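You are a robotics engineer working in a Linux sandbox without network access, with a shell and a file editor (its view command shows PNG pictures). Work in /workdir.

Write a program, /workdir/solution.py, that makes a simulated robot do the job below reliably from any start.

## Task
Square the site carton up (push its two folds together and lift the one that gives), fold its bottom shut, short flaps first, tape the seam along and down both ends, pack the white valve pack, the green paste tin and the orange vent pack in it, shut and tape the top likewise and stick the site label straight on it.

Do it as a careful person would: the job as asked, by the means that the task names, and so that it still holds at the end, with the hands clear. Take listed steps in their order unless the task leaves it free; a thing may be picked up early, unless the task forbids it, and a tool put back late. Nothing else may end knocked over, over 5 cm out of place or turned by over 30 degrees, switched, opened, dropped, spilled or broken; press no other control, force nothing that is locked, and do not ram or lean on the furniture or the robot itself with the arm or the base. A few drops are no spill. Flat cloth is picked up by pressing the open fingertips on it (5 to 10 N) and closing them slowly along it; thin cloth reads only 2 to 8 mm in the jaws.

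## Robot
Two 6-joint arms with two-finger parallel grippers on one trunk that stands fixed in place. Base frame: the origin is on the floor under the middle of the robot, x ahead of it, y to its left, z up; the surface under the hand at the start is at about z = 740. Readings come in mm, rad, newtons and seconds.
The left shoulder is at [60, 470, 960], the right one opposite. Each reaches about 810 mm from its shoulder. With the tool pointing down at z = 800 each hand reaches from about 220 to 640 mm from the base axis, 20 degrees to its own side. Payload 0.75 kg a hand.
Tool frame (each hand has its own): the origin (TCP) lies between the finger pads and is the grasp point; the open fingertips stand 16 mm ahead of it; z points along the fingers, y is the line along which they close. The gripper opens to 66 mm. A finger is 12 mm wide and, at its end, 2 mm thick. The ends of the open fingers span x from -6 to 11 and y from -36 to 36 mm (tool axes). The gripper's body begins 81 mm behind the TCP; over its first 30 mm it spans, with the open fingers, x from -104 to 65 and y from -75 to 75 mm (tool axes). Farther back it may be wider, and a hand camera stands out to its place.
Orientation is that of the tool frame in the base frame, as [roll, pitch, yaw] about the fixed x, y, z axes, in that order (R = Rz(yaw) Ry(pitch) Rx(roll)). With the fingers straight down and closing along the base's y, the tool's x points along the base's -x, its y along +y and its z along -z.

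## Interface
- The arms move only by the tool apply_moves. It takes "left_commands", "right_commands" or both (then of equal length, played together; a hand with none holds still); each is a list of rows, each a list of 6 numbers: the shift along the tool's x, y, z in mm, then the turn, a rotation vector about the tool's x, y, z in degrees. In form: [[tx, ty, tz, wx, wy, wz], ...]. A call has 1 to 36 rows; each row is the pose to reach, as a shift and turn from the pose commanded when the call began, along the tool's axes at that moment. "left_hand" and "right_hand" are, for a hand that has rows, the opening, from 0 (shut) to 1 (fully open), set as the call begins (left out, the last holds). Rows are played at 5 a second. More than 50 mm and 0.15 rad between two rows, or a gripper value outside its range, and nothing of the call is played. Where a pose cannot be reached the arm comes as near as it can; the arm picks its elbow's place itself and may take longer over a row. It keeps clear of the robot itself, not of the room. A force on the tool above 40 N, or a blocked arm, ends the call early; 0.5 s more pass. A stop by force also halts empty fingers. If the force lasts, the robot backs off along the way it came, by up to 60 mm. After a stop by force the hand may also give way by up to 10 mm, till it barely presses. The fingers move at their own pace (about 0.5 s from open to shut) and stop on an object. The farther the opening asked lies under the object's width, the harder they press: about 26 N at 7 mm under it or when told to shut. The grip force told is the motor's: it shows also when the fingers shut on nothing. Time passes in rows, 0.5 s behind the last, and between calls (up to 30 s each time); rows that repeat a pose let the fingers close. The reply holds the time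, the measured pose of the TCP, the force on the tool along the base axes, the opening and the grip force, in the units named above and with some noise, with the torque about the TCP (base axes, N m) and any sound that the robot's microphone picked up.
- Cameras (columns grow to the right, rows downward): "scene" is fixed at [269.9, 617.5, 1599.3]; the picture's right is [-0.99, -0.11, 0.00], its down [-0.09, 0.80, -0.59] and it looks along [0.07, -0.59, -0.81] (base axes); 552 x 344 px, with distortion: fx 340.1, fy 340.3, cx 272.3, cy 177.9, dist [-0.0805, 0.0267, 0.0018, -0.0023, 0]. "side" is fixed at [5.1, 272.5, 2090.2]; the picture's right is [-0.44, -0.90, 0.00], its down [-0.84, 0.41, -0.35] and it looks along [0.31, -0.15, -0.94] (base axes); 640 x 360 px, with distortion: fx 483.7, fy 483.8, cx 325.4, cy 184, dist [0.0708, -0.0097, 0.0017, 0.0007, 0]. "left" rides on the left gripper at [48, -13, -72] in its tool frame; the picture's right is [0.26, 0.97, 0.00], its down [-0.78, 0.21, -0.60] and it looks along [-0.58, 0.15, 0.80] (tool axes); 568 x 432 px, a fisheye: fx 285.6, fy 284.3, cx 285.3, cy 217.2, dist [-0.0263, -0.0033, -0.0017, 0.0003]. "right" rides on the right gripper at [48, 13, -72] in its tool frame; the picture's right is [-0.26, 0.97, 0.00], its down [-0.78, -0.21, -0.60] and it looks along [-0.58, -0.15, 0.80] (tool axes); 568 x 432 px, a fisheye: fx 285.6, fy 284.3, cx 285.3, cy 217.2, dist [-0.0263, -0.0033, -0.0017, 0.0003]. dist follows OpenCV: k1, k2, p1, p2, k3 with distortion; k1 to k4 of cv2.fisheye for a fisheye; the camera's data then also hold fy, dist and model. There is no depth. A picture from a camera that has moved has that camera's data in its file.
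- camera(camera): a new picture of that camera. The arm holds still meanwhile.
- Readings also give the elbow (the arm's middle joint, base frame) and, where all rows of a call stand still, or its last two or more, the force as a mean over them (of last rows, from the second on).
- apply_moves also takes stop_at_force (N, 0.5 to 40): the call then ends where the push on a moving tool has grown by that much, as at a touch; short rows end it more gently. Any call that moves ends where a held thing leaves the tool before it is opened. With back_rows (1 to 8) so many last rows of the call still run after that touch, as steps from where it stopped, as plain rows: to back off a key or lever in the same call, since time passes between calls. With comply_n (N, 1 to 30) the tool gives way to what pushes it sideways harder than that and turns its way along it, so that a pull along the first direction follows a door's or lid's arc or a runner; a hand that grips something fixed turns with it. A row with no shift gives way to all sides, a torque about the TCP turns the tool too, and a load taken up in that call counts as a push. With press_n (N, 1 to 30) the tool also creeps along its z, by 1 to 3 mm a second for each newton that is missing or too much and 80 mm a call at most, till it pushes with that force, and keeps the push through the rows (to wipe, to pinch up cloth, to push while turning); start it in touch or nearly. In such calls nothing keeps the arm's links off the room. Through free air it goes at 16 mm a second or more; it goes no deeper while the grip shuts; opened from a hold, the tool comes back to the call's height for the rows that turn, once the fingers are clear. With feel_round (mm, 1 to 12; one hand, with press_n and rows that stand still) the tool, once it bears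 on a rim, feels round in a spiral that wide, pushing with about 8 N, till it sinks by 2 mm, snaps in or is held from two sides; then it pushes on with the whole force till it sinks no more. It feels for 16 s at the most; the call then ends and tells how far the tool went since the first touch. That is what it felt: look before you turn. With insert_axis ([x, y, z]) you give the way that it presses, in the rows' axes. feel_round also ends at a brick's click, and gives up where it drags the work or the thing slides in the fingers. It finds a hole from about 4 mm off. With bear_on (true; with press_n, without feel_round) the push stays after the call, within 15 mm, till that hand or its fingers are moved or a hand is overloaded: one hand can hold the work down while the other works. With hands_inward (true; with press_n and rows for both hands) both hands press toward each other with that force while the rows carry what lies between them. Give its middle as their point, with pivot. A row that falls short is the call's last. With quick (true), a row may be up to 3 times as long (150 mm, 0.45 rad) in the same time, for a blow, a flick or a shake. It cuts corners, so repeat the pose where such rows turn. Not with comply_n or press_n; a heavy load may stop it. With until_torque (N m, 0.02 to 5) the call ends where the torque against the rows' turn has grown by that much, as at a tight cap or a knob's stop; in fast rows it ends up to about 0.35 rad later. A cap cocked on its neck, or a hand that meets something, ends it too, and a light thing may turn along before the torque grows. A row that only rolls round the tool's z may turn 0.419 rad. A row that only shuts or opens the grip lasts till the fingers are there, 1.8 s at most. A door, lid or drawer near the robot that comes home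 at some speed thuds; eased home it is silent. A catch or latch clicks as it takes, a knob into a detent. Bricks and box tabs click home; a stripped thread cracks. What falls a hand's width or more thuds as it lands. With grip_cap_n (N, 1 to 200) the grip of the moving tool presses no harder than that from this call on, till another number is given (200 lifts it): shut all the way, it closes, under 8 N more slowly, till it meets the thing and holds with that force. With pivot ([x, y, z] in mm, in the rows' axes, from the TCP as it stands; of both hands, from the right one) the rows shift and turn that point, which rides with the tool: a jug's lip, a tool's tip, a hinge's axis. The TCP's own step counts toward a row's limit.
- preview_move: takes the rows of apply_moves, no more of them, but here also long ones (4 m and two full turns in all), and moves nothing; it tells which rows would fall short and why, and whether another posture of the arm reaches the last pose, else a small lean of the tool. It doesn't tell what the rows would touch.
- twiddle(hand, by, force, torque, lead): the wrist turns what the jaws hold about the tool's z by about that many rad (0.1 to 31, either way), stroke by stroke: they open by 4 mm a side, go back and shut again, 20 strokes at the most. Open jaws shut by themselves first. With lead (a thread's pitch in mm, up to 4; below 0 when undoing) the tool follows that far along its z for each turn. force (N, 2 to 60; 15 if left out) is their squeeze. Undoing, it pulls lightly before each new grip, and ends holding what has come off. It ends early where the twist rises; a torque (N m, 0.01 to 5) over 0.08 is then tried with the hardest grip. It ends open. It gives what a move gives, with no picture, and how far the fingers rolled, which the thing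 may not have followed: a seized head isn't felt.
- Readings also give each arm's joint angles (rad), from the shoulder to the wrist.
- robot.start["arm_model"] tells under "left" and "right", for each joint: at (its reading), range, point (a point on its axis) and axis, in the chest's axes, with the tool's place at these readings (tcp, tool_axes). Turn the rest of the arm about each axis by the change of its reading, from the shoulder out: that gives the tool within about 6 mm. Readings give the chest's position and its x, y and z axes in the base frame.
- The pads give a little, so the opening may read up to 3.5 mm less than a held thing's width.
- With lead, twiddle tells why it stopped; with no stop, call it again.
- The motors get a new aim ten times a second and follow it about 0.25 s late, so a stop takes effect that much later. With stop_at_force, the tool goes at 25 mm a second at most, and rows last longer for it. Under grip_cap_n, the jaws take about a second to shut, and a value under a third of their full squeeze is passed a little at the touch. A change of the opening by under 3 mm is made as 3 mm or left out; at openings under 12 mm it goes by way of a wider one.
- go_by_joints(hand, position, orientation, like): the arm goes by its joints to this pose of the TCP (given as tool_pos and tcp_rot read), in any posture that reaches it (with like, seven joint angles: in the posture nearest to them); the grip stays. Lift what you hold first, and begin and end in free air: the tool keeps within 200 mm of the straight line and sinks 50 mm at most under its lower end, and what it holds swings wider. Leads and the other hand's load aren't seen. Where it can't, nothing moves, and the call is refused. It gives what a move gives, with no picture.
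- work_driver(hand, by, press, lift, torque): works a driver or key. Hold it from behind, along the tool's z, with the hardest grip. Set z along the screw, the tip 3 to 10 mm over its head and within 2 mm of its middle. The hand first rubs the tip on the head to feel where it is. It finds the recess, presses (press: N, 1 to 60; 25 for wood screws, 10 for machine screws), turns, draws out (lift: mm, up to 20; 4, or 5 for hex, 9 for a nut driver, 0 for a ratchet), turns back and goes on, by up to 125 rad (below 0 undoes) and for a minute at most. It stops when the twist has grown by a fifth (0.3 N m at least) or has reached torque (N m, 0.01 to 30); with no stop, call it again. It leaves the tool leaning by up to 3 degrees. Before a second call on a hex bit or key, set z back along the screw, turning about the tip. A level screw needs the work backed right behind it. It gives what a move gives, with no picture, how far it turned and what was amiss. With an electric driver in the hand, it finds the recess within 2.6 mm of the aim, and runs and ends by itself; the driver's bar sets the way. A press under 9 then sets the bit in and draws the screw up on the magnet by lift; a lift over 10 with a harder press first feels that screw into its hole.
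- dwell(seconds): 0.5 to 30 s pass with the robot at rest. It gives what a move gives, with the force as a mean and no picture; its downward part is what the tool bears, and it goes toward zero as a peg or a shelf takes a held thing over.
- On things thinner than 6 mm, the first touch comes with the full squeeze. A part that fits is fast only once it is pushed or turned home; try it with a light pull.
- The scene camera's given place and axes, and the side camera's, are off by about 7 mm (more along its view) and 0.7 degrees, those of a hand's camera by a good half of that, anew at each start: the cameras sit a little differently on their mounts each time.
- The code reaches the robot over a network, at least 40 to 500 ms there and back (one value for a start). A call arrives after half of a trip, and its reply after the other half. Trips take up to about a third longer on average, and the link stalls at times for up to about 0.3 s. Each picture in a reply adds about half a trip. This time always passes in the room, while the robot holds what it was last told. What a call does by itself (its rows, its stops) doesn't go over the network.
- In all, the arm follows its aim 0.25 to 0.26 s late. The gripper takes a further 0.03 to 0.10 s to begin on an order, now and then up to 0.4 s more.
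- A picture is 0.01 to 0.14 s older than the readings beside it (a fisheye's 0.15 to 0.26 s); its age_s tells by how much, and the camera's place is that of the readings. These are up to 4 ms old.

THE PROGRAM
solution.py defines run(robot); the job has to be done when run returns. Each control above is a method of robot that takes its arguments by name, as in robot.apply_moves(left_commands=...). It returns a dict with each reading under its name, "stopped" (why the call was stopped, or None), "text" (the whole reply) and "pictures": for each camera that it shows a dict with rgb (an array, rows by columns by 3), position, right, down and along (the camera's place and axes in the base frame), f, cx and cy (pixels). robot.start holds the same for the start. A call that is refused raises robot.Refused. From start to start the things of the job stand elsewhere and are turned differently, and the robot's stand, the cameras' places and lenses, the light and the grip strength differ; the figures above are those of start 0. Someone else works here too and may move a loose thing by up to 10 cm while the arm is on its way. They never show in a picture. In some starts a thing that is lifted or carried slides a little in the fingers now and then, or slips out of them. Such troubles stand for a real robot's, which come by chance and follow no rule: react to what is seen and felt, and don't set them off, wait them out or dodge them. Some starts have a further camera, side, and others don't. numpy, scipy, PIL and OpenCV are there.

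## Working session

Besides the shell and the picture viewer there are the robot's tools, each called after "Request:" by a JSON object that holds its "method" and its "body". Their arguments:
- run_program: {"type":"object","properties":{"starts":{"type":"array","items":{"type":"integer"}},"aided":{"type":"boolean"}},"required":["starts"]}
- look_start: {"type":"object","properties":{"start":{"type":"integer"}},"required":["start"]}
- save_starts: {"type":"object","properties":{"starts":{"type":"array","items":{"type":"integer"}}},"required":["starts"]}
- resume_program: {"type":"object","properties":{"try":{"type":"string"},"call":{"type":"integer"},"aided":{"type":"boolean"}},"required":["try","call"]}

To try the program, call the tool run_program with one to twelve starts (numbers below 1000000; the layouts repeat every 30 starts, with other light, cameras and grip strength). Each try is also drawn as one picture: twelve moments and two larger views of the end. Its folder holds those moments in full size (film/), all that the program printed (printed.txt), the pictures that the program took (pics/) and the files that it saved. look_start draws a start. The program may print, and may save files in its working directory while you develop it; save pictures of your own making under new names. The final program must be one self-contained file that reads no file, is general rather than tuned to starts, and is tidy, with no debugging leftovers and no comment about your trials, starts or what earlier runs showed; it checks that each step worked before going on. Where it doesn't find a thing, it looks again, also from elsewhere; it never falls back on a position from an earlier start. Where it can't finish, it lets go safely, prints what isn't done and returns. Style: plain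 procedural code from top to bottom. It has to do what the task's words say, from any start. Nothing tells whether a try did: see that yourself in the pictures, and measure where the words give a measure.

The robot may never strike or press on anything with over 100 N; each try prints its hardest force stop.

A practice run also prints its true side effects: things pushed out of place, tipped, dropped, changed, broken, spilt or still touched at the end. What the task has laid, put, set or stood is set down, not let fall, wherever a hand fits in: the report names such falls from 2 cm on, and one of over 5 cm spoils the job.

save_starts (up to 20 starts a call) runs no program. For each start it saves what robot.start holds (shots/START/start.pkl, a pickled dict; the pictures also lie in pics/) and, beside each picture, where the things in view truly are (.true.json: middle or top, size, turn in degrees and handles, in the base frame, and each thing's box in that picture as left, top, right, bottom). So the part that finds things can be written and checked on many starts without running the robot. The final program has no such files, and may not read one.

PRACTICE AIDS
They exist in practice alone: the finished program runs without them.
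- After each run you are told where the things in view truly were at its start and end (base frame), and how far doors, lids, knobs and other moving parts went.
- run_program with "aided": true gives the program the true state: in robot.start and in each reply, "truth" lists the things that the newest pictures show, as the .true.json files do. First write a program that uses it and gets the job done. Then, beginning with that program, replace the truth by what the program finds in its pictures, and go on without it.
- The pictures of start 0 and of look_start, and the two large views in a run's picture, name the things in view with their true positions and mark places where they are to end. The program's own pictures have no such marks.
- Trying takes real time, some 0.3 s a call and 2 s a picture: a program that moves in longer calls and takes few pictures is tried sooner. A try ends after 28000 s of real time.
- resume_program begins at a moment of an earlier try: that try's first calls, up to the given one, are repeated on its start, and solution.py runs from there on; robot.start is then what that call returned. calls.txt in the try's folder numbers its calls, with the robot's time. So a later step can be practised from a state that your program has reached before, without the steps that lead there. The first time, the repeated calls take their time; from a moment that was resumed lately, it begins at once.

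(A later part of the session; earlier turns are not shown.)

```bash
cd /workdir && cat src/b_room.py src/c_carton.py src/d_sight.py
```

```text
# ---------------------------------------------------------------- keeping clear

def lattice(xs, ys, zs, radius):
    return np.array([[x, y, z, radius] for x in xs for y in ys for z in zs], float)


FINGER = np.vstack([lattice(np.array([-1, 0, 1]) * wide, [r, thick - r], [z], r) for z, wide, thick, r in (
    (14, 4, 2, 1), (4, 6, 6, 2), (-8, 9, 10, 3), (-20, 11, 14, 4), (-34, 14, 21, 5), (-48, 18, 26, 6),
    (-64, 18, 26, 6))])
HAND = np.vstack([lattice([-11, 11], np.linspace(-64, 64, 9), [-86], 11),
                  lattice([30, 52], [-22, 0, 22], [-80], 14),
                  lattice([-46, -65, -84, -103], [-11, 11], [-107, -125], 11),
                  lattice([0], [0], np.linspace(-125, -205, 5), 38)])


def grip_balls(width):
    """The gripper as balls (x, y, z, radius) in the tool frame."""
    finger = FINGER + [0, width / 2, 0, 0]
    return np.vstack([finger, finger * [1, -1, 1, 1], HAND])


def moved(T, balls):
    return np.column_stack([at(T, balls[:, :3]), balls[:, 3]])


def arm_balls(hand, q, width=None, laden=True):
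    upper, fore, _, T = links(hand, q)
    held = [moved(T, S["held"][hand])] if laden and S["held"][hand] is not None else []
    return np.vstack([moved(T, grip_balls(opening(hand) if width is None else width)),
                      moved(fore, lattice([0], [0], np.linspace(0, 280, 8), 38)),
                      moved(upper, lattice([0], [0], [180, 240, 290], 45))] + held)


def block(T, size, centre=(0, 0, 0)):
    return inv(T @ pose(centre)), np.asarray(size, float) / 2


def room(skip=()):
    return [b for name, blocks in S["room"].items() if name not in skip for b in blocks]


def distance(balls, blocks):
    """The least distance between some balls and some blocks."""
    if not blocks:
        return 999.0
    back, half = np.array([b[0] for b in blocks]), np.array([b[1] for b in blocks])
    d = np.abs(balls[:, :3] @ back[:, :3, :3].transpose(0, 2, 1) + back[:, None, :3, 3]) - half[:, None]
    return (np.linalg.norm(np.maximum(d, 0), axis=2) + np.minimum(d.max(2), 0) - balls[:, 3]).min()


def apart(a, b):
    a, b = a[a[:, 3] > 4.5], b[b[:, 3] > 4.5]
    d2 = (a[:, :3] ** 2).sum(1)[:, None] + (b[:, :3] ** 2).sum(1) - 2 * a[:, :3] @ b[:, :3].T
    return (np.sqrt(np.maximum(d2, 0)) - a[:, 3:] - b[:, 3]).min()


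def other(hand):
    return "left" if hand == "right" else "right"


def ease(q):
    """Degrees to the nearest joint limit or stretched joint, where the wrist's counts as well."""
    return leeway(q) if q is None else min(leeway(q), np.degrees(q[4]) - 8)


def margin(hand, poses, skip=(), width=None, laden=True):
    """How well an arm can take a run of poses: the least of its clearance (mm) and three times its ease."""
    path = [inverse(hand, T) for T in poses]
    least = 3 * min(ease(q) for q in path)
    if least < 0:
        return least - 50
    if len(path) > 1 and np.abs(np.diff(path, axis=0)).max() > 1.7:
        return -50.0
    blocks = room(skip)
    return min(least, *(distance(arm_balls(hand, q, width, laden), blocks) for q in path))


def route(hand, goal, skip=(), keep=25.0):
    """Corners of a way in joint angles that keeps clear of the room and the other arm."""
    start, blocks, partner = S["aim"][hand], room(skip), arm_balls(other(hand), S["aim"][other(hand)])

    def free(q):
        balls = arm_balls(hand, q)
        return min(distance(balls, blocks), apart(balls, partner) - 10)

    ends = [(q, free(q) - 2) for q in (start, goal)]

    def passable(a, b):
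        count = int(np.abs(b - a) @ [600, 600, 500, 250, 300, 150] / 25) + 2
        way = np.linspace(a, b, count)
        for q in way[np.argsort(np.arange(count) * 0.618 % 1)]:
            if free(q) < min(keep, *(there + 40 * np.abs(q - end).max() for end, there in ends)):
                return False
        return True

    if passable(start, goal):
        return [start, goal]
    chance = np.random.default_rng(0)
    trees = [[[start]], [[goal]]]
    for k in range(900):
        mine, theirs = trees[k % 2], trees[1 - k % 2]
        way = mine[chance.integers(len(mine))]
        lift = np.array([0, -0.5, -0.2, 0, 0, 0]) * chance.random()
        q = way[-1] + (theirs[0][0] - way[-1]) * chance.random() * 0.5 + lift + chance.normal(0, 0.08 + k / 2500, 6)
        if ease(q) < 2 or not passable(way[-1], q):
            continue
        mine.append(way + [q])
        for rest in sorted(theirs, key=lambda w: np.abs(w[-1] - q).sum())[:2]:
            if passable(q, rest[-1]):
                corners = mine[-1] + rest[::-1] if k % 2 == 0 else rest + mine[-1][::-1]
                short = [0]
                while short[-1] < len(corners) - 1:
                    i = short[-1]
                    short.append(next(j for j in range(len(corners) - 1, i, -1)
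                                      if j == i + 1 or passable(corners[i], corners[j])))
                return [corners[i] for i in short]
    raise Trouble(f"no clear way was found for the {hand} arm")


def travel(hand, goal, skip=(), speed=200, **options):
    """Take an arm through free air to a tool pose or to joint angles."""
    corners = route(hand, solved(hand, [goal])[0] if goal.shape == (4, 4) else goal, skip)
    for k, q in enumerate(corners[1:]):
        stopped = swing({hand: q}, speed, **options)
        if stopped:
            raise Trouble(f"the {hand} arm was stopped on its way: {stopped}")


def backed(T, by):
    return T @ pose([0, 0, -by])


def furnish(edge):
    """The fixed things: the bench from its front edge on, and the robot's own stand."""
    S["room"]["bench"] = [block(pose([edge + 400, 0, BENCH - 100]), [800, 2400, 200])]
    S["room"]["stand"] = [block(pose([-10, 0, 735]), [400, 1300, 200])]


# ---------------------------------------------------------------- the carton's shape

LENGTH, WIDTH, HEIGHT, BOARD, FLAP = 227.0, 157.0, 105.5, 3.5, 76.0
STILTS = 51.0 + FLAP  # height of the carton's middle when it stands on straight flaps


def hinge(K, side, end=1):
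    """Frame of a flap's crease: x along it, y inward, z along the straight flap.

    K is the carton's middle, with x along its length and z toward the end that is worked on.
    Sides 0 and 2 (along +x and -x) are the short ones."""
    out = rot_z(side * np.pi / 2) @ X
    reach, rise = ((LENGTH - BOARD) / 2, 47.0) if side % 2 == 0 else ((WIDTH - BOARD) / 2, 51.0)
    return K @ pose(out * reach + end * rise * Z, axes(end * Z, y=-out))


def flap(K, side, angle, end=1):
    """Frame of a flap that is folded inward by an angle."""
    return hinge(K, side, end) @ pose(np.zeros(3), turn(-angle * X))


def carton_blocks(K, upper=(0, 0, 0, 0), lower=(0, 0, 0, 0)):
    blocks = []
    for side in range(4):
        span = (WIDTH if side % 2 == 0 else LENGTH) - 2 * BOARD
        blocks.append(block(hinge(K, side), [span, BOARD, 100], [0, 0, -49]))
        blocks += [block(flap(K, side, folds[side], end), [span - 4, BOARD, FLAP], [0, 0, FLAP / 2])
                   for end, folds in ((1, upper), (-1, lower))]
    return blocks


# ---------------------------------------------------------------- fitting shapes to pictures

# Ranges of warmth, redness and lightness, each against the bench's own colour.
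COLOURS = {"card": ([0.12, -0.25, -1.7], [1.2, 0.13, 0.6]), "tape": ([0.42, -0.4, -1.5], [1.5, -0.02, 0.8]),
           "orange": ([0.4, -0.12, -1.5], [1.6, 0.4, 0.6]), "green": ([-0.45, -1.5, -1.5], [0.2, -0.25, 0.8]),
           "blue": ([-1.5, -0.3, -1.5], [-0.3, 0.3, 0.6]), "white": ([-0.3, -0.1, 0.2], [-0.03, 0.15, 2.0]),
           "pale": ([-1.2, -0.15, -0.55], [-0.06, 0.2, 2.0]), "slate": ([-0.35, -0.1, -1.8], [-0.07, 0.15, -0.15])}


def tones(view):
    if "tones" not in view:
        logs = np.log((view["rgb"].astype(np.float32) + 4) / (S["white"][view["name"]] + 4))
        view["tones"] = (logs @ np.array([[0.64, 0.77, 0], [0.13, -1.41, 1], [-0.77, 0.64, 0]])).astype(np.float32)
    return view["tones"]


def likeness(shades, colour):
    low, high = COLOURS[colour]
    return np.clip(np.minimum(shades - low, high - shades) / [0.08, 0.08, 0.2] + 0.5, 0, 1).prod(-1)


def balance(views):
    """Take each camera's colour of the bench as its neutral."""
    points = grid([360, -600, BENCH], 12 * X, 12 * Y, 25, 78)
    for name in {view["name"] for view in views}:
        seen = np.vstack([shades[inside] for view in views if view["name"] == name
                          for shades, inside in [sampled(view, points)]]).astype(np.float32)
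        seen = seen[(seen.min(1) > 60) & (seen.max(1) < 1.45 * seen.min(1))]
        S["white"][name] = np.median(seen, 0)


def uncovered(view):
    """The pixels that show neither of the arms."""
    if "clear" not in view:
        clear = np.ones(view["rgb"].shape[:2], np.uint8)
        balls = view["arms"]
        near = at(inv(view["place"]), balls[:, :3])
        far = np.linalg.norm(near, axis=1)
        shown = (near[:, 2] > 0.3 * far) & (far > 1.3 * balls[:, 3] + 12)
        sizes = view["f"] * (balls[:, 3] + 3.5) / (far if view["model"] == "fisheye" else near[:, 2] + 1e-6) + 2
        for (u, v), size in zip(project(view, balls[shown, :3]), sizes[shown]):
            cv2.circle(clear, (int(u), int(v)), int(size), 0, -1)
        if view["name"] in SIDE:
            clear = cv2.morphologyEx(clear, cv2.MORPH_OPEN, np.ones((25, 25)))
        view["clear"] = clear
    return view["clear"]


def part(T, size, colour, centre=(0, 0, 0), corners=4):
    """A box, or with more corners a cylinder about z: its frame, its outline, its half size and its colour."""
    a = (np.arange(corners) + 0.5) * 360 / corners
    ring = np.column_stack([cosd(a), sind(a)]) * (np.sqrt(2) if corners == 4 else 1.01)
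    return T @ pose(centre), ring * np.array(size[:2]) / 2, np.array(size, float) / 2, colour


def as_blocks(parts):
    return [(inv(T), half) for T, _, half, _ in parts]


def first_hits(eye, points, blocks):
    """For each block and point: at what share of the way from the eye to the point its ray meets the block."""
    back, half = np.array([b[0] for b in blocks]), np.array([b[1] for b in blocks])[:, None]
    start = (back[:, :3, :3] @ eye + back[:, :3, 3])[:, None]
    way = (points - eye) @ back[:, :3, :3].transpose(0, 2, 1) + 1e-9
    a, b = (-half - start) / way, (half - start) / way
    enter, leave = np.minimum(a, b).max(2), np.maximum(a, b).min(2)
    return np.where((enter < leave) & (enter > 0), enter, np.inf)


def rim_points(parts, eye, spacing):
    """Points along the parts' rims as the eye sees them: part numbers, places and directions in each part."""
    out = []
    for k, (T, ring, half, _) in enumerate(parts):
        e = at(inv(T), eye)
        along = np.roll(ring, -1, 0) - ring
        facing = along[:, 1] * (e[0] - ring[:, 0]) > along[:, 0] * (e[1] - ring[:, 1])
        rims = [(np.r_[ring[i], z], np.r_[along[i], 0]) for z in (-half[2], half[2])
                for i in np.flatnonzero(facing != ((e[2] - z) * z > 0))]
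        rims += [(np.r_[ring[i], -half[2]], 2 * half[2] * Z) for i in np.flatnonzero(facing != np.roll(facing, 1))]
        for start, way in rims:
            count = round(np.linalg.norm(way) / spacing + 0.2)
            out += [(k, *(start + way * (i + 0.5) / count), *way) for i in range(count)]
    out = np.array(out).reshape(-1, 7)
    return out[:, 0].astype(int), out[:, 1:4], out[:, 4:]


def carried(parts, index, local):
    frames = np.array([p[0] for p in parts])[index]
    return np.einsum("nij,nj->ni", frames[:, :3, :3], local) + frames[:, :3, 3]


def rim_profiles(parts, view, others, reach, spacing):
    """How much like a rim the picture looks at each step across the visible rims of some parts."""
    eye = view["place"][:3, 3]
    index, local, along = rim_points(parts, eye, spacing)
    points = carried(parts, index, local)
    outward = np.cross(carried(parts, index, local + along) - points, points - eye)
    outward /= np.linalg.norm(outward, axis=1)[:, None] + 1e-9
    outward *= np.sign((outward * (points - carried(parts, index, 0 * local))).sum(1))[:, None]
    hits = first_hits(eye, points + 3 * outward, as_blocks(parts) + others)
    hits[index, np.arange(len(index))] = np.inf
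    pixels = project(view, points)
    keep = (hits.min(0) > 1.004) & in_picture(view, pixels, reach + 3) & (points[:, 2] > BENCH - 3)
    if not keep.any():
        return None
    index, local, pixels, hits = index[keep], local[keep], pixels[keep], hits[:len(parts), keep]
    run = project(view, carried(parts, index, local + 0.01 * along[keep])) - pixels
    run /= np.linalg.norm(run, axis=1)[:, None] + 1e-9
    normal = run[:, ::-1] * [1, -1]
    normal *= np.sign((normal * (project(view, (points + outward)[keep]) - pixels)).sum(1))[:, None]
    line = pixels[:, None] + np.arange(-reach - 2.5, reach + 3)[None, :, None] * normal[:, None]
    shades = sum(cv2.remap(tones(view), *(line + side * run[:, None]).astype(np.float32).transpose(2, 0, 1),
                           cv2.INTER_LINEAR) for side in (-1.5, -0.5, 0.5, 1.5)) / 4
    clear = cv2.remap(uncovered(view), *line.astype(np.float32).transpose(2, 0, 1), cv2.INTER_NEAREST)
    colours = np.array([p[3] for p in parts])
    like = np.zeros(clear.shape)
    for colour in set(colours[index]):
        like[colours[index] == colour] = likeness(shades[colours[index] == colour], colour)
    step = np.linalg.norm((shades[:, 3:-2] - shades[:, 2:-3] + 0.5 * (shades[:, 4:-1] - shades[:, 1:-4])) * [2, 2, 1], axis=2)
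    inner, outer = (like[:, :-5] + like[:, 1:-4]) / 2, (like[:, 4:-1] + like[:, 5:]) / 2
    free = ~(np.isfinite(hits) & (colours[:, None] == colours[index])).any(0)
    gate = np.where(free[:, None], 0.15 + 0.15 * inner + 0.7 * np.maximum(inner - outer, 0), 0.5 * inner)
    seen = (clear[:, :-5] & clear[:, 5:]) > 0
    shown = seen[:, reach]
    return dict(index=index[shown], local=local[shown], pixels=pixels[shown], normal=normal[shown], free=free[shown],
                step=step[shown], score=(gate * step / (step + 0.15) * seen)[shown])


def fit(shape, guess, spread, views, skip=(), doubt=15.0, spacing=12.0):
    """Adjust the numbers of a shape till its rims lie on those in the pictures.

    Returns the numbers, the share of the outline that was found, and how far each number may be off."""
    guess, spread = np.array(guess, float), np.array(spread, float)
    numbers, others, found, sure = guess.copy(), room(("bench", "stand", *skip)), 0.0, np.diag(spread ** -2.0)
    for span in [d for d in (doubt, doubt, doubt / 2, doubt / 4) if d > 4] + [3.0, 3.0]:
        parts, rows = shape(numbers), []
        nudged = [shape(numbers + d) for d in np.eye(len(numbers)) * 0.05]
        for view in views:
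            scale = view["f"] / np.linalg.norm(parts[0][0][:3, 3] - view["place"][:3, 3])
            reach = int(np.clip(span * scale, 3, 30))
            rim = rim_profiles(parts, view, others, reach, spacing)
            if not rim or not len(rim["index"]):
                continue
            n, step = np.arange(len(rim["index"])), rim["step"]
            peak = (step >= np.roll(step, 1, 1)) & (step >= np.roll(step, -1, 1))
            peak[:, [0, -1]] = False
            score = rim["score"] * peak * np.exp(-0.5 * np.linspace(-1, 1, 2 * reach + 1) ** 2)
            best = np.clip(score.argmax(1), 1, 2 * reach - 1)
            a, b, c = (step[n, best + i] for i in (-1, 0, 1))
            miss = best - reach + np.clip(0.5 * (a - c) / (a - 2 * b + c - 1e-9), -0.5, 0.5)
            slope = [((project(view, carried(p, rim["index"], rim["local"])) - rim["pixels"]) * rim["normal"]).sum(1) * 20
                     for p in nudged]
            noise = np.hypot(0.6, 0.8 * scale)
            rows.append(np.column_stack([miss / noise, score[n, best], rim["free"], np.full(len(n), reach / noise / 3),
                                         np.array(slope).T / noise]))
        if not rows:
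            return numbers, 0.0, spread
        rows = np.vstack(rows)
        miss, strength, free, wide, slope = *rows[:, :4].T, rows[:, 4:]
        change = np.zeros(len(numbers))
        for tighten in (3, 2, 1, 1, 1):
            weight = 0.3 * strength / (1 + ((miss - slope @ change) / (tighten * wide)) ** 2) ** 2
            sure = slope.T @ (slope * weight[:, None]) + np.diag(spread ** -2.0)
            change = np.linalg.solve(sure, slope.T @ (miss * weight) + (guess - numbers) / spread ** 2)
        numbers = numbers + change
        found = (free * (strength > 0.25) * (np.abs(miss - slope @ change) < 2)).sum() / (free.sum() + 3)
    return numbers, found, np.sqrt(np.diag(np.linalg.inv(sure)))
```

```bash
cd /workdir && cat dev.py && cat solution.py && cat tools/calx.py
```

```text
"""development harness: loads src/*.py into one namespace, logs calls, saves checkpoints for resume"""
import glob, pickle, os, json, sys, time
for _f in sorted(glob.glob('/workdir/src/*.py')):
    exec(compile(open(_f).read(), _f, 'exec'), globals())
np.set_printoptions(precision=1, suppress=True, linewidth=200)
class Counted:
    def __init__(s, robot, n=0): s.r = robot; s.n = n; s.start = robot.start; s.Refused = robot.Refused; s.truth = {}; s.note(robot.start); s.log=[]
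    def note(s, r):
        for t in r.get('truth') or []: s.truth[t['name']] = dict(t, call=s.n)
    def __getattr__(s, k):
        f = getattr(s.r, k)
        def g(**kw):
            s.n += 1; r = f(**kw); s.note(r); s.fresh = r.get('truth')
            if r.get('stopped'): print('  [call', s.n, 'stopped:', r['stopped'][:100], ']')
            extra = [l for l in r.get('text', '').split('\n') if l and not l.startswith(('clock', 'left_', 'right_', 'chest', 'taken', 'left joints', 'right joints','stop'))]
            if extra: print('  [call', s.n, extra, ']')
            return r
        return g
def checkpoint(name, **more):
    r = S['robot']; d = {k: v for k, v in S.items() if k != 'robot'}; d.update(more)
    tr = os.path.basename(os.getcwd())
    pickle.dump((d, r.n, r.truth, tr), open(f'/workdir/state/{name}.pkl', 'wb'))
    print('CHECKPOINT', name, 'try', tr, 'call', r.n)
def restore(robot, name):
    d, n, truth, tr = pickle.load(open(f'/workdir/state/{name}.pkl', 'rb'))
    S.update(room={},held={h:None for h in SIDE},point={h:16*Z for h in SIDE},push={h:np.zeros(3) for h in SIDE}); S.update(d); S['robot'] = Counted(robot, n); S['robot'].truth = {**truth, **S['robot'].truth}
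def offline(name):
    d, n, truth, tr = pickle.load(open(f'/workdir/state/{name}.pkl', 'rb')); S.update(room={},held={h:None for h in SIDE},point={h:16*Z for h in SIDE}); S.update(d); return truth
def startno(): return int(os.getcwd().split('start')[-1].split('_')[0])
SHOTS = []
def snap(name, label=''):
    v = look(name); im = v['rgb'][:, :, ::-1].copy()
    if name in SIDE: im = cv2.rotate(im, cv2.ROTATE_180)
    cv2.putText(im, f"{S['robot'].n} {label}", (3, 14), 0, 0.5, (0, 255, 255), 1); SHOTS.append(im); return v
def sheet(cols=3, w=480, out='/workdir/view/a.png'):
    sys.path.insert(0, '/workdir/tools'); from mont import mont
    if SHOTS: mont(SHOTS, out, cols, w)
def tru(name): return S['robot'].truth[name]
def carton_truth():
    s = ''
    for t in S['robot'].fresh or []:
        n = t['name']
        if n == 'site carton': s += f" C{t['centre']} y{t['yaw']} t{t['tilt']}"
        elif n.startswith('site carton') and 'now' in t: s += ' ' + ''.join(w[0] if w != 'back' else 'k' for w in n.split()[2:4]) + f"={t['now']:.0f}"
    return s
def show(h, label=''):
    print(label, h[0].upper(), tool(h)[:3, 3], 'F', force(h), 'w', opening(h), 'lag', (tool(h)[:3, 3] - forward(h, S['aim'][h])[:3, 3]))
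def look_from(hand, target, way, dist, up=None):
    """tool pose whose camera looks at target along way"""
    best=None
    for roll in range(0,360,15):
        R=axes(way,x=turn(unit(way)*roll)@np.cross(way,[0.3,0.1,1.0]))
        T=pose(np.array(target)-unit(way)*dist,R)@inv(S['mount'][hand]); q=inverse(hand,T)
        if leeway(q)>5:
            sc=T[2,3]+0.5*at(T,[0,0,-200])[2]-20*abs(q-S['aim'][hand]).max()
            if best is None or sc>best[0]: best=(sc,q)
def gunpose():
    t=tru('blue tape gun'); return placed(*t['centre'][:2],t['yaw'],t['centre'][2])
def gun_true(cam='right'):
    """full pose of the gun from the truth (centre, handle, yaw, tilt), started from the expected one"""
    S['robot'].camera(camera=cam); t=tru('blue tape gun')
    if t['call']!=S['robot'].n: S['robot'].camera(camera='scene'); t=tru('blue tape gun')
    R0=(tool('right')@inv(S['grasp']))[:3,:3]; c=np.array(t['centre']); h=np.array(t['handles'][0])-c
    def res(w):
        R=turn(w)@R0
        return np.r_[(R@[-93,-18,0]-h)/0.5,(np.degrees(np.arccos(np.clip(R[2,2],-1,1)))-t['tilt'])/0.4,wrap(yaw_of(R)-t['yaw'])*np.hypot(*R[:2,0])/0.4,w/50]
    return pose(c,turn(least_squares(res,np.zeros(3)).x)@R0)
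def slip(label=''):
    G=gun_true(); E=tool('right')@inv(S['grasp']); D=inv(E)@G
    print(label,'slip: at grip',at(D,S['grasp'][:3,3])-S['grasp'][:3,3],'rot(gun axes)',angles(D[:3,:3]),'roller',at(G,[141,-50,0]),'w',opening('right'),'F',force('right'),'ff',S['reply']['right_finger_force']); return G
def grasp(s,sign=1,x=-62,z=-2):
    return pose([x,-18,z],axes([sind(s),0,-cosd(s)],x=sign*np.array([cosd(s),0,sind(s)])))
def gun_at(pt,fwd,p):
    xg=fwd*cosd(p)-Z*sind(p); yg=fwd*sind(p)+Z*cosd(p); R=np.column_stack([xg,yg,np.cross(xg,yg)])
    return pose(pt-R@[141,-50,0],R)

def true_room(truth,edge=265):
    furnish(edge)
    for n,k in (('white valve pack','valve'),('green paste tin','tin'),('orange vent pack','vent'),('label feeder','feeder'),('site label','label'),('blue tape gun','gun')):
        t=truth[n]; S['room'][k]=[block(placed(*t['centre'][:2],t['yaw'],t['centre'][2]),t['size'])]
    S['room']['leaflet']=[block(placed(720,-150,-90,872),[420,193,265])]
def carton_pose():
    """K from the truth: x along length, z toward the BOTTOM flaps; flap angles in hinge() order"""
    T=S['robot'].truth; n=S['robot'].n; pts=[]; loc=[]
    for side,w in ((0,'right'),(1,'back'),(2,'left'),(3,'front')):
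        for end,e in ((1,'bottom'),(-1,'top')):
            t=T.get(f'site carton {w} {e} flap')
            if t and t['call']>=n-3:
                H=hinge(np.eye(4),side,end); pts+=[t['pivot'],t['centre']]; loc+=[H[:3,3],at(flap(np.eye(4),side,t['now'],end),[0,0,38])]
    pts,loc=np.array(pts,float),np.array(loc)
    R=Rotation.align_vectors(pts-pts.mean(0),loc-loc.mean(0))[0].as_matrix(); K=pose(pts.mean(0)-R@loc.mean(0),R)
    fl=lambda e:[T.get(f'site carton {w} {e} flap',{}).get('now',0) for w in ('right','back','left','front')]
    return K,fl('bottom'),fl('top'),np.abs(at(K,loc)-pts).max()
def state(label='',cams=('side','scene')):
    for c in cams: S['robot'].camera(camera=c)
    K,b,t,e=carton_pose(); T=S['robot'].truth
    print(label,'K',K[:3,3],'yaw %.1f tilt %.1f'%(yaw_of(K),np.degrees(np.arccos(K[2,2]))),'bot',np.array(b),'top',np.array(t),'wall',max((T[k] for k in('site carton left wall','site carton right wall') if k in T),key=lambda t:t['call'])['now'],'err %.0f'%e,[t['name'] for t in S['robot'].fresh if 'tape' in t['name'] and 'gun' not in t['name']] or '')
    return K,b,t
def why(hand,poses,skip=(),width=None):
    out=[]
    for T in poses:
        q=inverse(hand,T)
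        if q is None: out.append('far'); continue
        b=arm_balls(hand,q,width); d={n:distance(b,bl) for n,bl in S['room'].items() if n not in skip}
        j=np.argmin(np.minimum(q-LOW,HIGH-q)); d[f'ease(q{j+1},q3={np.degrees(q[2]):.0f},q5={np.degrees(q[4]):.0f})']=3*ease(q); n=min(d,key=d.get); out.append(f'{n}:{d[n]:.0f}')
    return ' '.join(out)
def off(name):
    import types
    d,n,truth,tr=pickle.load(open(f'/workdir/state/{name}.pkl','rb')); offline(name); S['robot']=types.SimpleNamespace(truth=truth,n=n); return truth

def survey_views(n):
    T=offline(f'cal{n}'); V=pickle.load(open(f'/workdir/data/views{n}.pkl','rb')); S['white']={}
    for v in V:
        if 'arms' not in v: v['arms']=np.vstack([arm_balls(h,v['read']+S['offset'][h] if v['name']==h else PARKED,66) for h in SIDE])
    balance(V); return T,V
def draw(view,parts,zoom=1,others=[]):
    im=view['rgb'][:,:,::-1].copy(); im[uncovered(view)==0]//=2; im[uncovered(view)==0,0]+=50; im=cv2.resize(im,None,fx=zoom,fy=zoom,interpolation=cv2.INTER_CUBIC)
    r=rim_profiles(parts,view,others,3,6.)
    if r:
        for p,f in zip(r['pixels'],r['free']): cv2.circle(im,tuple(int(x) for x in (p+.5)*zoom),1,(0,255,0) if f else (255,0,255),-1)
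    return im
import sys; sys.path.insert(0,'/workdir')
from dev import *
def run(robot):
    robot=Counted(robot); begin(robot); n=startno()
    views=survey(); views.append(look('scene'))
    checkpoint(f'cal{n}'); pickle.dump(views,open(f'/workdir/data/views{n}.pkl','wb')); print(S['fit'][:3])
import sys; sys.path.insert(0,'/workdir')
from dev import *
np.set_printoptions(precision=2)
SH={'white valve pack':lambda T:[part(T,(95,48,38),'pale',(0,0,19))],'green paste tin':lambda T:[part(T,(53,53,36),'green',(0,0,18),16)],'orange vent pack':lambda T:[part(T,(60,42,32),'orange',(0,0,16))]}
def data(n):
    T,V=survey_views(n); V=V[:14]; f=f'/workdir/data/m{n}.pkl'
    if not os.path.exists(f):
        marks=[bench_marks(v) for v in V]
        pairs=[(i,j,shared_marks(marks[i],marks[j],6)) for i in range(14) for j in range(i) if marks[i] and marks[j]]; pickle.dump([p for p in pairs if p[2]],open(f,'wb'))
    return T,V,pickle.load(open(f,'rb'))
def solve(n,extra,fixed={}):
    T,V,pairs=data(n)
    first,second=(np.concatenate([[p[k]]*len(p[2][0]) for p in pairs]) for k in(0,1)); ra,rb=(np.vstack([p[2][k] for p in pairs]) for k in(0,1))
    share=np.concatenate([[min(1.0,30/len(p[2][0]))]*len(p[2][0]) for p in pairs])
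    spread=np.r_[np.tile([2,1,1,2,2,2,4,4,4,.4,.4,.4],2),np.concatenate([extra[k] for k in extra] or [[]])]
    sg=[sag(v['name'],v['read']) for v in V]
    def places(e):
        x=dict(fixed); k=24
        for name in extra: x[name]=e[k:k+len(extra[name])]; k+=len(extra[name])
        out=[]
        for v,s in zip(V,sg):
            h=v['name']; i=int(h=='right'); d=e[12*i:12*i+12]; q=v['read']+np.radians(d[:6])
            if 'flex' in x: q=q+s*np.r_[0,x['flex'],0]
            if 'lash' in x: q=q+np.radians(np.tanh(s/SOFTNESS/.03)*np.r_[0,0,0,x['lash']])
            F=forward(h,q)@shifted(pose(0*Z,turn(d[9:]))@S['told_mount'][h],d[6:9])
            if 'base' in x: F=shifted(F,x['base'][3*i:3*i+3])
            if 'lean' in x: F=turned(F,np.array([60,-470*SIDE[h],960]),np.r_[x['lean'][2*i:2*i+2],0])
            if 'len' in x:
                L=links(h,q); F=shifted(F,x['len'][3*i]*L[0][:3,2]+x['len'][3*i+1]*L[1][:3,2]+x['len'][3*i+2]*L[0][:3,0])
            if 'tw' in x:
                L=links(h,q); t=x['tw'][8*i:8*i+8]
                F=turned(F,L[2][:3,3],t[6]*L[2][:3,0]); F=turned(F,L[1][:3,3],t[0]*L[1][:3,0]+t[1]*L[1][:3,2]); F=turned(F,L[0][:3,3],t[2]*np.cross(L[0][:3,1],Z))
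            if 'chest' in x: F=turned(F,np.array([60,0,960]),np.r_[x['chest'],0])
            out.append(F)
        return np.array(out),x
    def mis(e):
        P,x=places(e); hits=[]; rg=0
        for idx,ray in((first,ra),(second,rb)):
            if 'f' in x:
                th=np.arctan2(np.hypot(ray[:,0],ray[:,1]),ray[:,2])*(1+x['f'][(idx>6)*1]/100); ray=np.c_[ray[:,:2]/np.hypot(ray[:,:1],ray[:,1:2])*np.sin(th)[:,None],np.cos(th)]
            w=np.einsum('nij,nj->ni',P[idx,:3,:3],ray); w*=((BENCH-P[idx,2,3])/w[:,2])[:,None]; hits.append(P[idx,:2,3]+w[:,:2]); rg=rg+np.linalg.norm(w,axis=1)
        return (hits[0]-hits[1])*(600/rg)[:,None]
    e=np.r_[S['fit'][3],np.zeros(len(spread)-24)]
    for sc in(1,.7,.5,.5,.5):
        m=mis(e); w=np.repeat(share/(sc**2+(m**2).sum(1)),2); J=np.column_stack([(mis(e+d)-m).ravel()*1e3 for d in np.eye(len(e))/1e3])
        e=e-np.linalg.solve(J.T@(J*w[:,None])+np.diag(spread**-2.),J.T@(m.ravel()*w)+e/spread**2)
    P,x=places(e); err=[]
    for v,p in zip(V,P): v['place']=p
    for k,sh in SH.items():
        t=T[k]; g=np.array([*t['centre'][:2],t['yaw']]); vs=[v for v in V if np.linalg.norm(v['place'][:2,3]-g[:2])<450]
        err.append(fit(lambda p:sh(placed(*p)),g,[30,30,20],vs)[0][:2]-g[:2])
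    return np.median(np.linalg.norm(mis(e),axis=1)),np.mean(err,0),e
if __name__=='__main__':
    le={'lean':[.5]*4}
    for name,ex in(('chest',{'chest':[.5]*2}),('lean+base',{**le,'base':[4]*6}),('+len',{**le,'base':[4]*6,'len':[3]*6}),('+flex',{**le,'base':[4]*6,'flex':[1]*4}),('+tw',{**le,'base':[4]*6,'tw':[.4]*16}),('+f',{**le,'base':[4]*6,'f':[1,1]})):
        R=[solve(n,ex) for n in(4,0,1,2,6,8,13,16,21)]
        print(name,np.array([r[0] for r in R]),'err',np.array([np.linalg.norm(r[1]) for r in R]).round(1))
        E=np.array([r[2][24:] for r in R]); print('    mean',E.mean(0)[-16:],'\n    sd',E.std(0)[-16:])
        if name=='lean+base': print(np.c_[E,[r[1] for r in R]].round(1)); print(np.array([r[2][:24] for r in R]).std(0))
```

```bash
cd /workdir && for f in plan1 plan2 plan3 plan6 plan7 plan8 plan9; do echo "#### $f"; cat $f.py; done
```

```text
#### plan1
from dev import *
def plan_up(K,K1,hand='right'):
    H=hinge(K,1); res=[]
    way=[shifted(between(K,K1,t),[0,0,h]) for t,h in((0,0),(0,25),(.25,60),(.5,55),(.75,40),(1,15),(1,0))]
    for u in (-60,-30,0,30,60):
      for a in (-30,-20,-10,0,10,20):
        for sg in (1,-1):
          for pitch in (0,20):
            def at_depth(dp,tl):
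                R=turn(tl*X)@axes([sind(a),0,-cosd(a)],y=sg*Y)
                return H@tip_at([u-(88-dp)*np.tan(np.radians(a)),0,FLAP-dp],R)
            entry=[at_depth(dp,tl*pitch) for dp,tl in((-20,1),(20,.8),(50,.35),(88,0))]; P=entry[-1]
            carry=[W@inv(K)@P for W in way]+[backed(K1@inv(K)@P,105)]
            m=min(margin(hand,entry+carry,skip=['carton'],width=36),10+margin(hand,entry,width=36)*3)
            res.append((m-abs(a)/3-abs(u)/10-pitch/5,u,a,sg,pitch,entry,carry))
    return max(res,key=lambda r:r[0])
if __name__=='__main__':
    true_room(off('ov4')); K,b,t,e=carton_pose(); S['room']['carton']=carton_blocks(K,b,t)
    for K1 in (placed(390,-150,-35,BENCH+STILTS),placed(390,-170,-35,BENCH+STILTS)):
        r=plan_up(K,K1); print(r[:5],why('right',r[5]+r[6],['carton'],36))
#### plan2
from dev import *
def finger_on(K,side,a,tilt,r,w,lean,sg,u=0):
    """tool pose whose outer finger's tip lies on the flap's outer face; tilt = lean of the hand's body inward"""
    H=hinge(K,side); R=turn(-tilt*X)@axes([sind(lean),0,-cosd(lean)],y=sg*Y)
    p=at(inv(H)@flap(K,side,a),[u,-BOARD/2,r])
    return H@tip_at(p+R[:,1]*sg*w/2,R)
def score(hand,K,side,steps,lean,sg,u,folds):
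    m=999
    for a,tilt,r,w in steps:
        f=list(folds); f[side]=a; bl=carton_blocks(K,f); del bl[side*3+1]; S['room']['carton']=bl
        m=min(m,margin(hand,[finger_on(K,side,a,tilt,r,w,lean,sg,u)],width=w))
    return m
if __name__=='__main__':
    true_room(off('up4')); K,b,t,e=carton_pose()
    for side,folds in((2,[0,0,0,0]),(0,[0,0,90,0]),(0,[0,0,0,0]),(2,[90,0,0,0])):
      for top in (45,55,65):
        steps=[(0,0,54,3.5),(top/2,top/2,54,3.5),(top,top,54,3.5),(top+5,top-20,54,20),(90,0,54,34),(135,0,46,34)]
        res=sorted(((round(score('right',K,side,steps,lean,sg,u,folds)),lean,sg,u) for lean in(-30,-15,0,15,30) for sg in(1,-1) for u in(-40,-20,0,20,40)),reverse=True)
        print(side,folds,top,res[:4])
#### plan3
from plan2 import *
def on_flap(K,side,a,kx,r,off=2):
    H=flap(K,side,a); u=kx*(H[:3,0]@K[:3,0]); return at(H,[u,-BOARD/2-off,r])
def Lway(K,A,kx,tl,ti,sg,off=2):
    return [tip_at(on_flap(K,1,a,kx,60,off),K[:3,:3]@turn(-ti*(1-a/90)*X)@axes([sind(tl),0,-cosd(tl)],y=sg*Y)) for a in A]
def Rway(K,A,kx,ti,sg,off=5):
    return [tip_at(on_flap(K,3,a,kx,np.interp(a,[0,90],[60,45]),off),K[:3,:3]@axes([0,sind(ti),-cosd(ti)],y=sg*X)) for a in A]
def Lhold(K,kx,tl,sg,ky=0,dz=0):
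    return K@tip_at([kx,ky,HEIGHT/2+3+dz],axes([sind(tl),0,-cosd(tl)],y=sg*Y))
if __name__=='__main__':
    true_room(off('sh4')); K,b,t,e=carton_pose(); print(K[:3,3],yaw_of(K),b); A=[0,30,60,90]; del S['room']['carton']
    for kx in(-70,-50):
      for tl in (30,40,50):
        for sg in(1,-1):
            W=Lway(K,A,kx,tl,20,sg)+[Lhold(K,kx,tl,sg)]; m=margin('left',W,width=0)
            best=[]
            for ti in(30,45):
              for s2 in(1,-1):
                V=Rway(K,A+[90],kx+15,ti,s2); m2=margin('right',V,width=44)
                ap=min(apart(arm_balls('left',inverse('left',a),w),arm_balls('right',inverse('right',c),44)) for a,c,w in zip(W,V,[0,0,0,0,36])) if min(m,m2)>-50 else -99
                best.append((round(min(m2,ap)),round(m2),ti,s2))
            print(kx,tl,sg,round(m),sorted(best,reverse=True)[:2])
#### plan6
from plan5 import *
def end_pinch(K,side,a,theta,sg,depth=30,r=55,back=0):
    """pinch on a long flap from beyond its -x end"""
    H=flap(K,side,a); s=np.sign(H[:3,0]@K[:3,0])
    return backed(H@tip_at([s*(-108+depth),0,r],axes([s*cosd(theta),0,-sind(theta)],y=sg*Y)),back)
def wedge(K,h,ky=-3,lean=3,sg=1):
    return K@tip_at([0,ky,47+h],axes([0,sind(lean),-cosd(lean)],x=-Y))
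if __name__=='__main__':
    true_room(off('sh4')); K,b,t,e=carton_pose(); bl=carton_blocks(K,[90,0,90,0]); S['room']['carton']=[bl[4],bl[10]]
    for ky in(-3,5,12):
      for lean in(0,5,10): print(ky,lean,why('right',[wedge(K,h,ky,lean) for h in(40,0,-25)],width=66))
    for theta in(0,15,30):
        for sg in(1,-1):
            W=[end_pinch(K,1,0,theta,sg,back=50)]+[end_pinch(K,1,a,theta,sg) for a in(0,35,70)]
            print(theta,sg,why('left',W,['carton'],30),[round(apart(arm_balls('left',inverse('left',w),4),arm_balls('right',inverse('right',wedge(K,-25)),66))) for w in W[1:3]],W[1][2,0].round(1))
#### plan7
from plan6 import *
GUN=np.vstack([lattice(np.linspace(-142,-30,7),[-18],[0],12),lattice([141],[-50],[-14,0,14],12.5),lattice([100,120],[-30],[-16,0,16],12),
   np.array([[31+40*cosd(a),7.5+40*sind(a),z,15] for a in range(0,360,30) for z in(-14,14)])])
def seam_pose(K,s,p,lift=0,ky=0):
    """gun pose with the roller at arc position s: 0 = far top edge, <0 down the far wall, >LENGTH down the near wall; edges have 20 mm of s each"""
    r=12.5+lift; h=HEIGHT/2; e=LENGTH/2
    if s<=-20: c=[e+r,h+s+20]
    elif s<0: c=[e+r*cosd((s+20)*4.5),h+r*sind((s+20)*4.5)]
    elif s<=LENGTH: c=[e-s,h+r]
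    elif s<LENGTH+20: c=[-e-r*sind((s-LENGTH)*4.5),h+r*cosd((s-LENGTH)*4.5)]
    else: c=[-e-r,h-(s-LENGTH-20)]
    return gun_at(at(K,[c[0],ky,c[1]]),K[:3,0],p)
if __name__=='__main__':
    true_room(off('lg4')); K,b,t,e=carton_pose(); g=grasp(45,x=-58,z=-6); S['held']['right']=moved(inv(g),GUN); S['room']['carton']=carton_blocks(K,b,t)
    Lb=arm_balls('left',joints('left'))
    for s,p in((-75,88),(-75,80),(-75,70),(-75,60),(-20,80),(-20,60),(0,60),(0,45),(60,60),(60,45),(100,60),(120,60),(227,45),(247,45),(300,45),(300,65)):
        T=seam_pose(K,s,p)@g; q=inverse('right',T)
        print(s,p,why('right',[T],['carton','gun'],22),'carton %.0f'%distance(moved(seam_pose(K,s,p),GUN[10:]),S['room']['carton']),'L %.0f'%apart(Lb,arm_balls('right',q,22)) if q is not None else '')
def flexed(K,s,p,F,g,lift=0,ky=0,dx=0):
    """tool pose for the roller at s bearing with force F (on the carton), allowing for the give of the jaws"""
    G=shifted(seam_pose(K,s,p,lift,ky),dx*K[:3,0]); T=G@g; r=at(G,[141,-50,0])
    M=np.cross(r-T[:3,3],F)@G[:3,2]/1000; a=np.sign(M)*np.interp(abs(M),[0,.54,.86,1.12,1.4],[0,.4,2,5,8])
    return turned(T,T[:3,3],a*G[:3,2])
#### plan8
from plan7 import *
from plan1 import plan_up
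import itertools
def on_end(K,end,line,tilt,sg,lift=0):
    """open fingertips on an end wall; line = angle of the finger line from K_y; tilt = lean about that line"""
    d=sg*np.array([0,cosd(line),sind(line)]); u=np.array([0,sind(line),-cosd(line)])
    R=axes(-end*X*cosd(tilt)+u*sind(tilt),y=d)
    return K@tip_at([end*(LENGTH/2+lift+4*abs(sind(tilt))),0,0],R)
def lying(x,y,yaw): return placed(x,y,yaw,BENCH+WIDTH/2)@pose(0*Z,turn(-90*X))
def tip_way(K0,K1):
    return [shifted(between(K0,K1,t),h*Z) for t,h in((0,0),(0,25),(.25,55),(.5,50),(.75,45),(1,20),(1,0))]
def plan_hand(hand,Ks,end):
    res=[]
    for line,tilt,sg in itertools.product((15,30,45,60),(30,40,48),(1,-1)):
        P=[on_end(K,end,line,tilt,sg) for K in Ks]
        P=[on_end(Ks[0],end,line,tilt,sg,30)]+P+[on_end(Ks[-1],end,line,tilt,sg,30)]
        res.append((min(margin(hand,P,['carton'],56),3*margin(hand,[shifted(P[1],-end*0*X)@pose(-25*Z)],[],56)),line,tilt,sg,P))
    return max(res,key=lambda r:r[0])
def on_edge(K,end,tilt,sg,w=44,lift=0,kz=0,skew=0):
    """open fingers astride an upright edge: end=1 far-front, -1 near-back; skew turns the tool toward the long wall's normal"""
    a=45+skew; n=end*np.array([-cosd(a),sind(a),0]); R=axes(n*cosd(tilt)-Z*sind(tilt),y=sg*np.cross(Z,n))
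    mid=end*np.array([LENGTH/2-w*sind(a)/2,-WIDTH/2+w*cosd(a)/2,0])
    return K@tip_at(mid+kz*Z-n*(lift+4*abs(sind(tilt))),R)
DIAG=unit([LENGTH,-WIDTH,0])
def flip_way(K,way,dyaw=0,kz=-20,to=(0,0)):
    c=at(K,kz*Z); up=turned(shifted(K,(965-c[2])*Z),c,dyaw*Z); mid=at(up,kz*Z)
    rolls=[turned(up,mid,way*a*up[:3,:3]@DIAG) for a in(0,45,90,135,180)]
    K1=rolls[-1].copy(); K1[2,3]=BENCH+HEIGHT/2; K1[:2,3]+=to
    return [K,shifted(K,40*Z)]+rolls+[shifted(K1,45*Z),K1]
LEAN=np.array([1,1,.7,.35,0,-.35,-.7,-1,-1])
def flip_hand(hand,Ks,kz=-20):
    end=SIDE[hand]; res=[]
    for tilt,sg,skew in itertools.product((20,35),(1,-1),(0,-12,12)):
        P=[on_edge(K,end,tilt*s,sg,44,5,kz,skew) for K,s in zip(Ks,LEAN)]
        P=[backed(P[0],50)]+P+[backed(P[-1],50)]
        res.append((margin(hand,P,['carton'],44)-abs(skew)/2,tilt,sg,skew,P))
    return max(res,key=lambda r:r[0])
def plan_shift(K,K1,hand='right'):
    res=[]; way=[shifted(between(K,K1,t),h*Z) for t,h in((0,0),(0,15),(.5,15),(1,15),(1,0))]
    for side,a,sg in itertools.product((1,3),(-15,0,15),(1,-1)):
        P=hinge(K,side)@tip_at([0,0,FLAP-(87 if a==0 else 82)],axes([sind(a),0,-cosd(a)],y=sg*Y))
        P=[backed(P,110)]+[W@inv(K)@P for W in way]; P+=[backed(P[-1],110)]
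        res.append((margin(hand,P,['carton'],36)-abs(a),side,a,sg,P))
    return max(res,key=lambda r:r[0])
#### plan9
from plan8 import *
def in_box(K,kx,ky,z,lean):
    R=axes([0,sind(lean),-cosd(lean)],x=-Y)
    return placed(K[0,3],K[1,3],yaw_of(K),0)@pose([kx,ky,z],R)
if __name__=='__main__':
    T=off('fm4'); true_room(T); K=placed(407,-130,-40,BENCH+HEIGHT/2); bl=carton_blocks(K,[0,0,0,0],[90]*4); bl=[b for i,b in enumerate(bl) if i%3<2]
    for n in ('white valve pack','green paste tin','orange vent pack','site label','label feeder'): print(T[n])
    for z in (772,780,790,810,830,850,870,900):
        out=[]
        for lean in (10,15,20,25,30,35,40):
            r=max((round(distance(moved(in_box(K,0,ky,z,lean),grip_balls(50)),bl)),ky) for ky in range(-40,60,3)); out.append(r)
        print(z,out)
GOODS={'valve':(95,48,38),'tin':(53,53,36),'vent':(60,42,32)}
NAMES={'valve':'white valve pack','tin':'green paste tin','vent':'orange vent pack'}
def tpose(n):
    t=tru(NAMES[n]); return placed(*t['centre'][:2],t['yaw'],t['centre'][2])
def pack_grip(n,az=0):
    l,w,h=GOODS[n]; off={'valve':17,'tin':-3,'vent':3}[n]
    return pose(0*Z,turn(az*Z))@tip_at([off+7,0,h/2-15],axes([sind(25),0,-cosd(25)],x=-X))

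def stowed(K,n,x,y,dz,tilt=0):
    l,w,h=GOODS[n]; F=placed(K[0,3],K[1,3],yaw_of(K),0)
    return F@pose([x+99*sind(tilt),y,748+dz+w/2*abs(sind(tilt))+h/2*cosd(tilt)],turn(-tilt*Y)@turn(90*Z))
```

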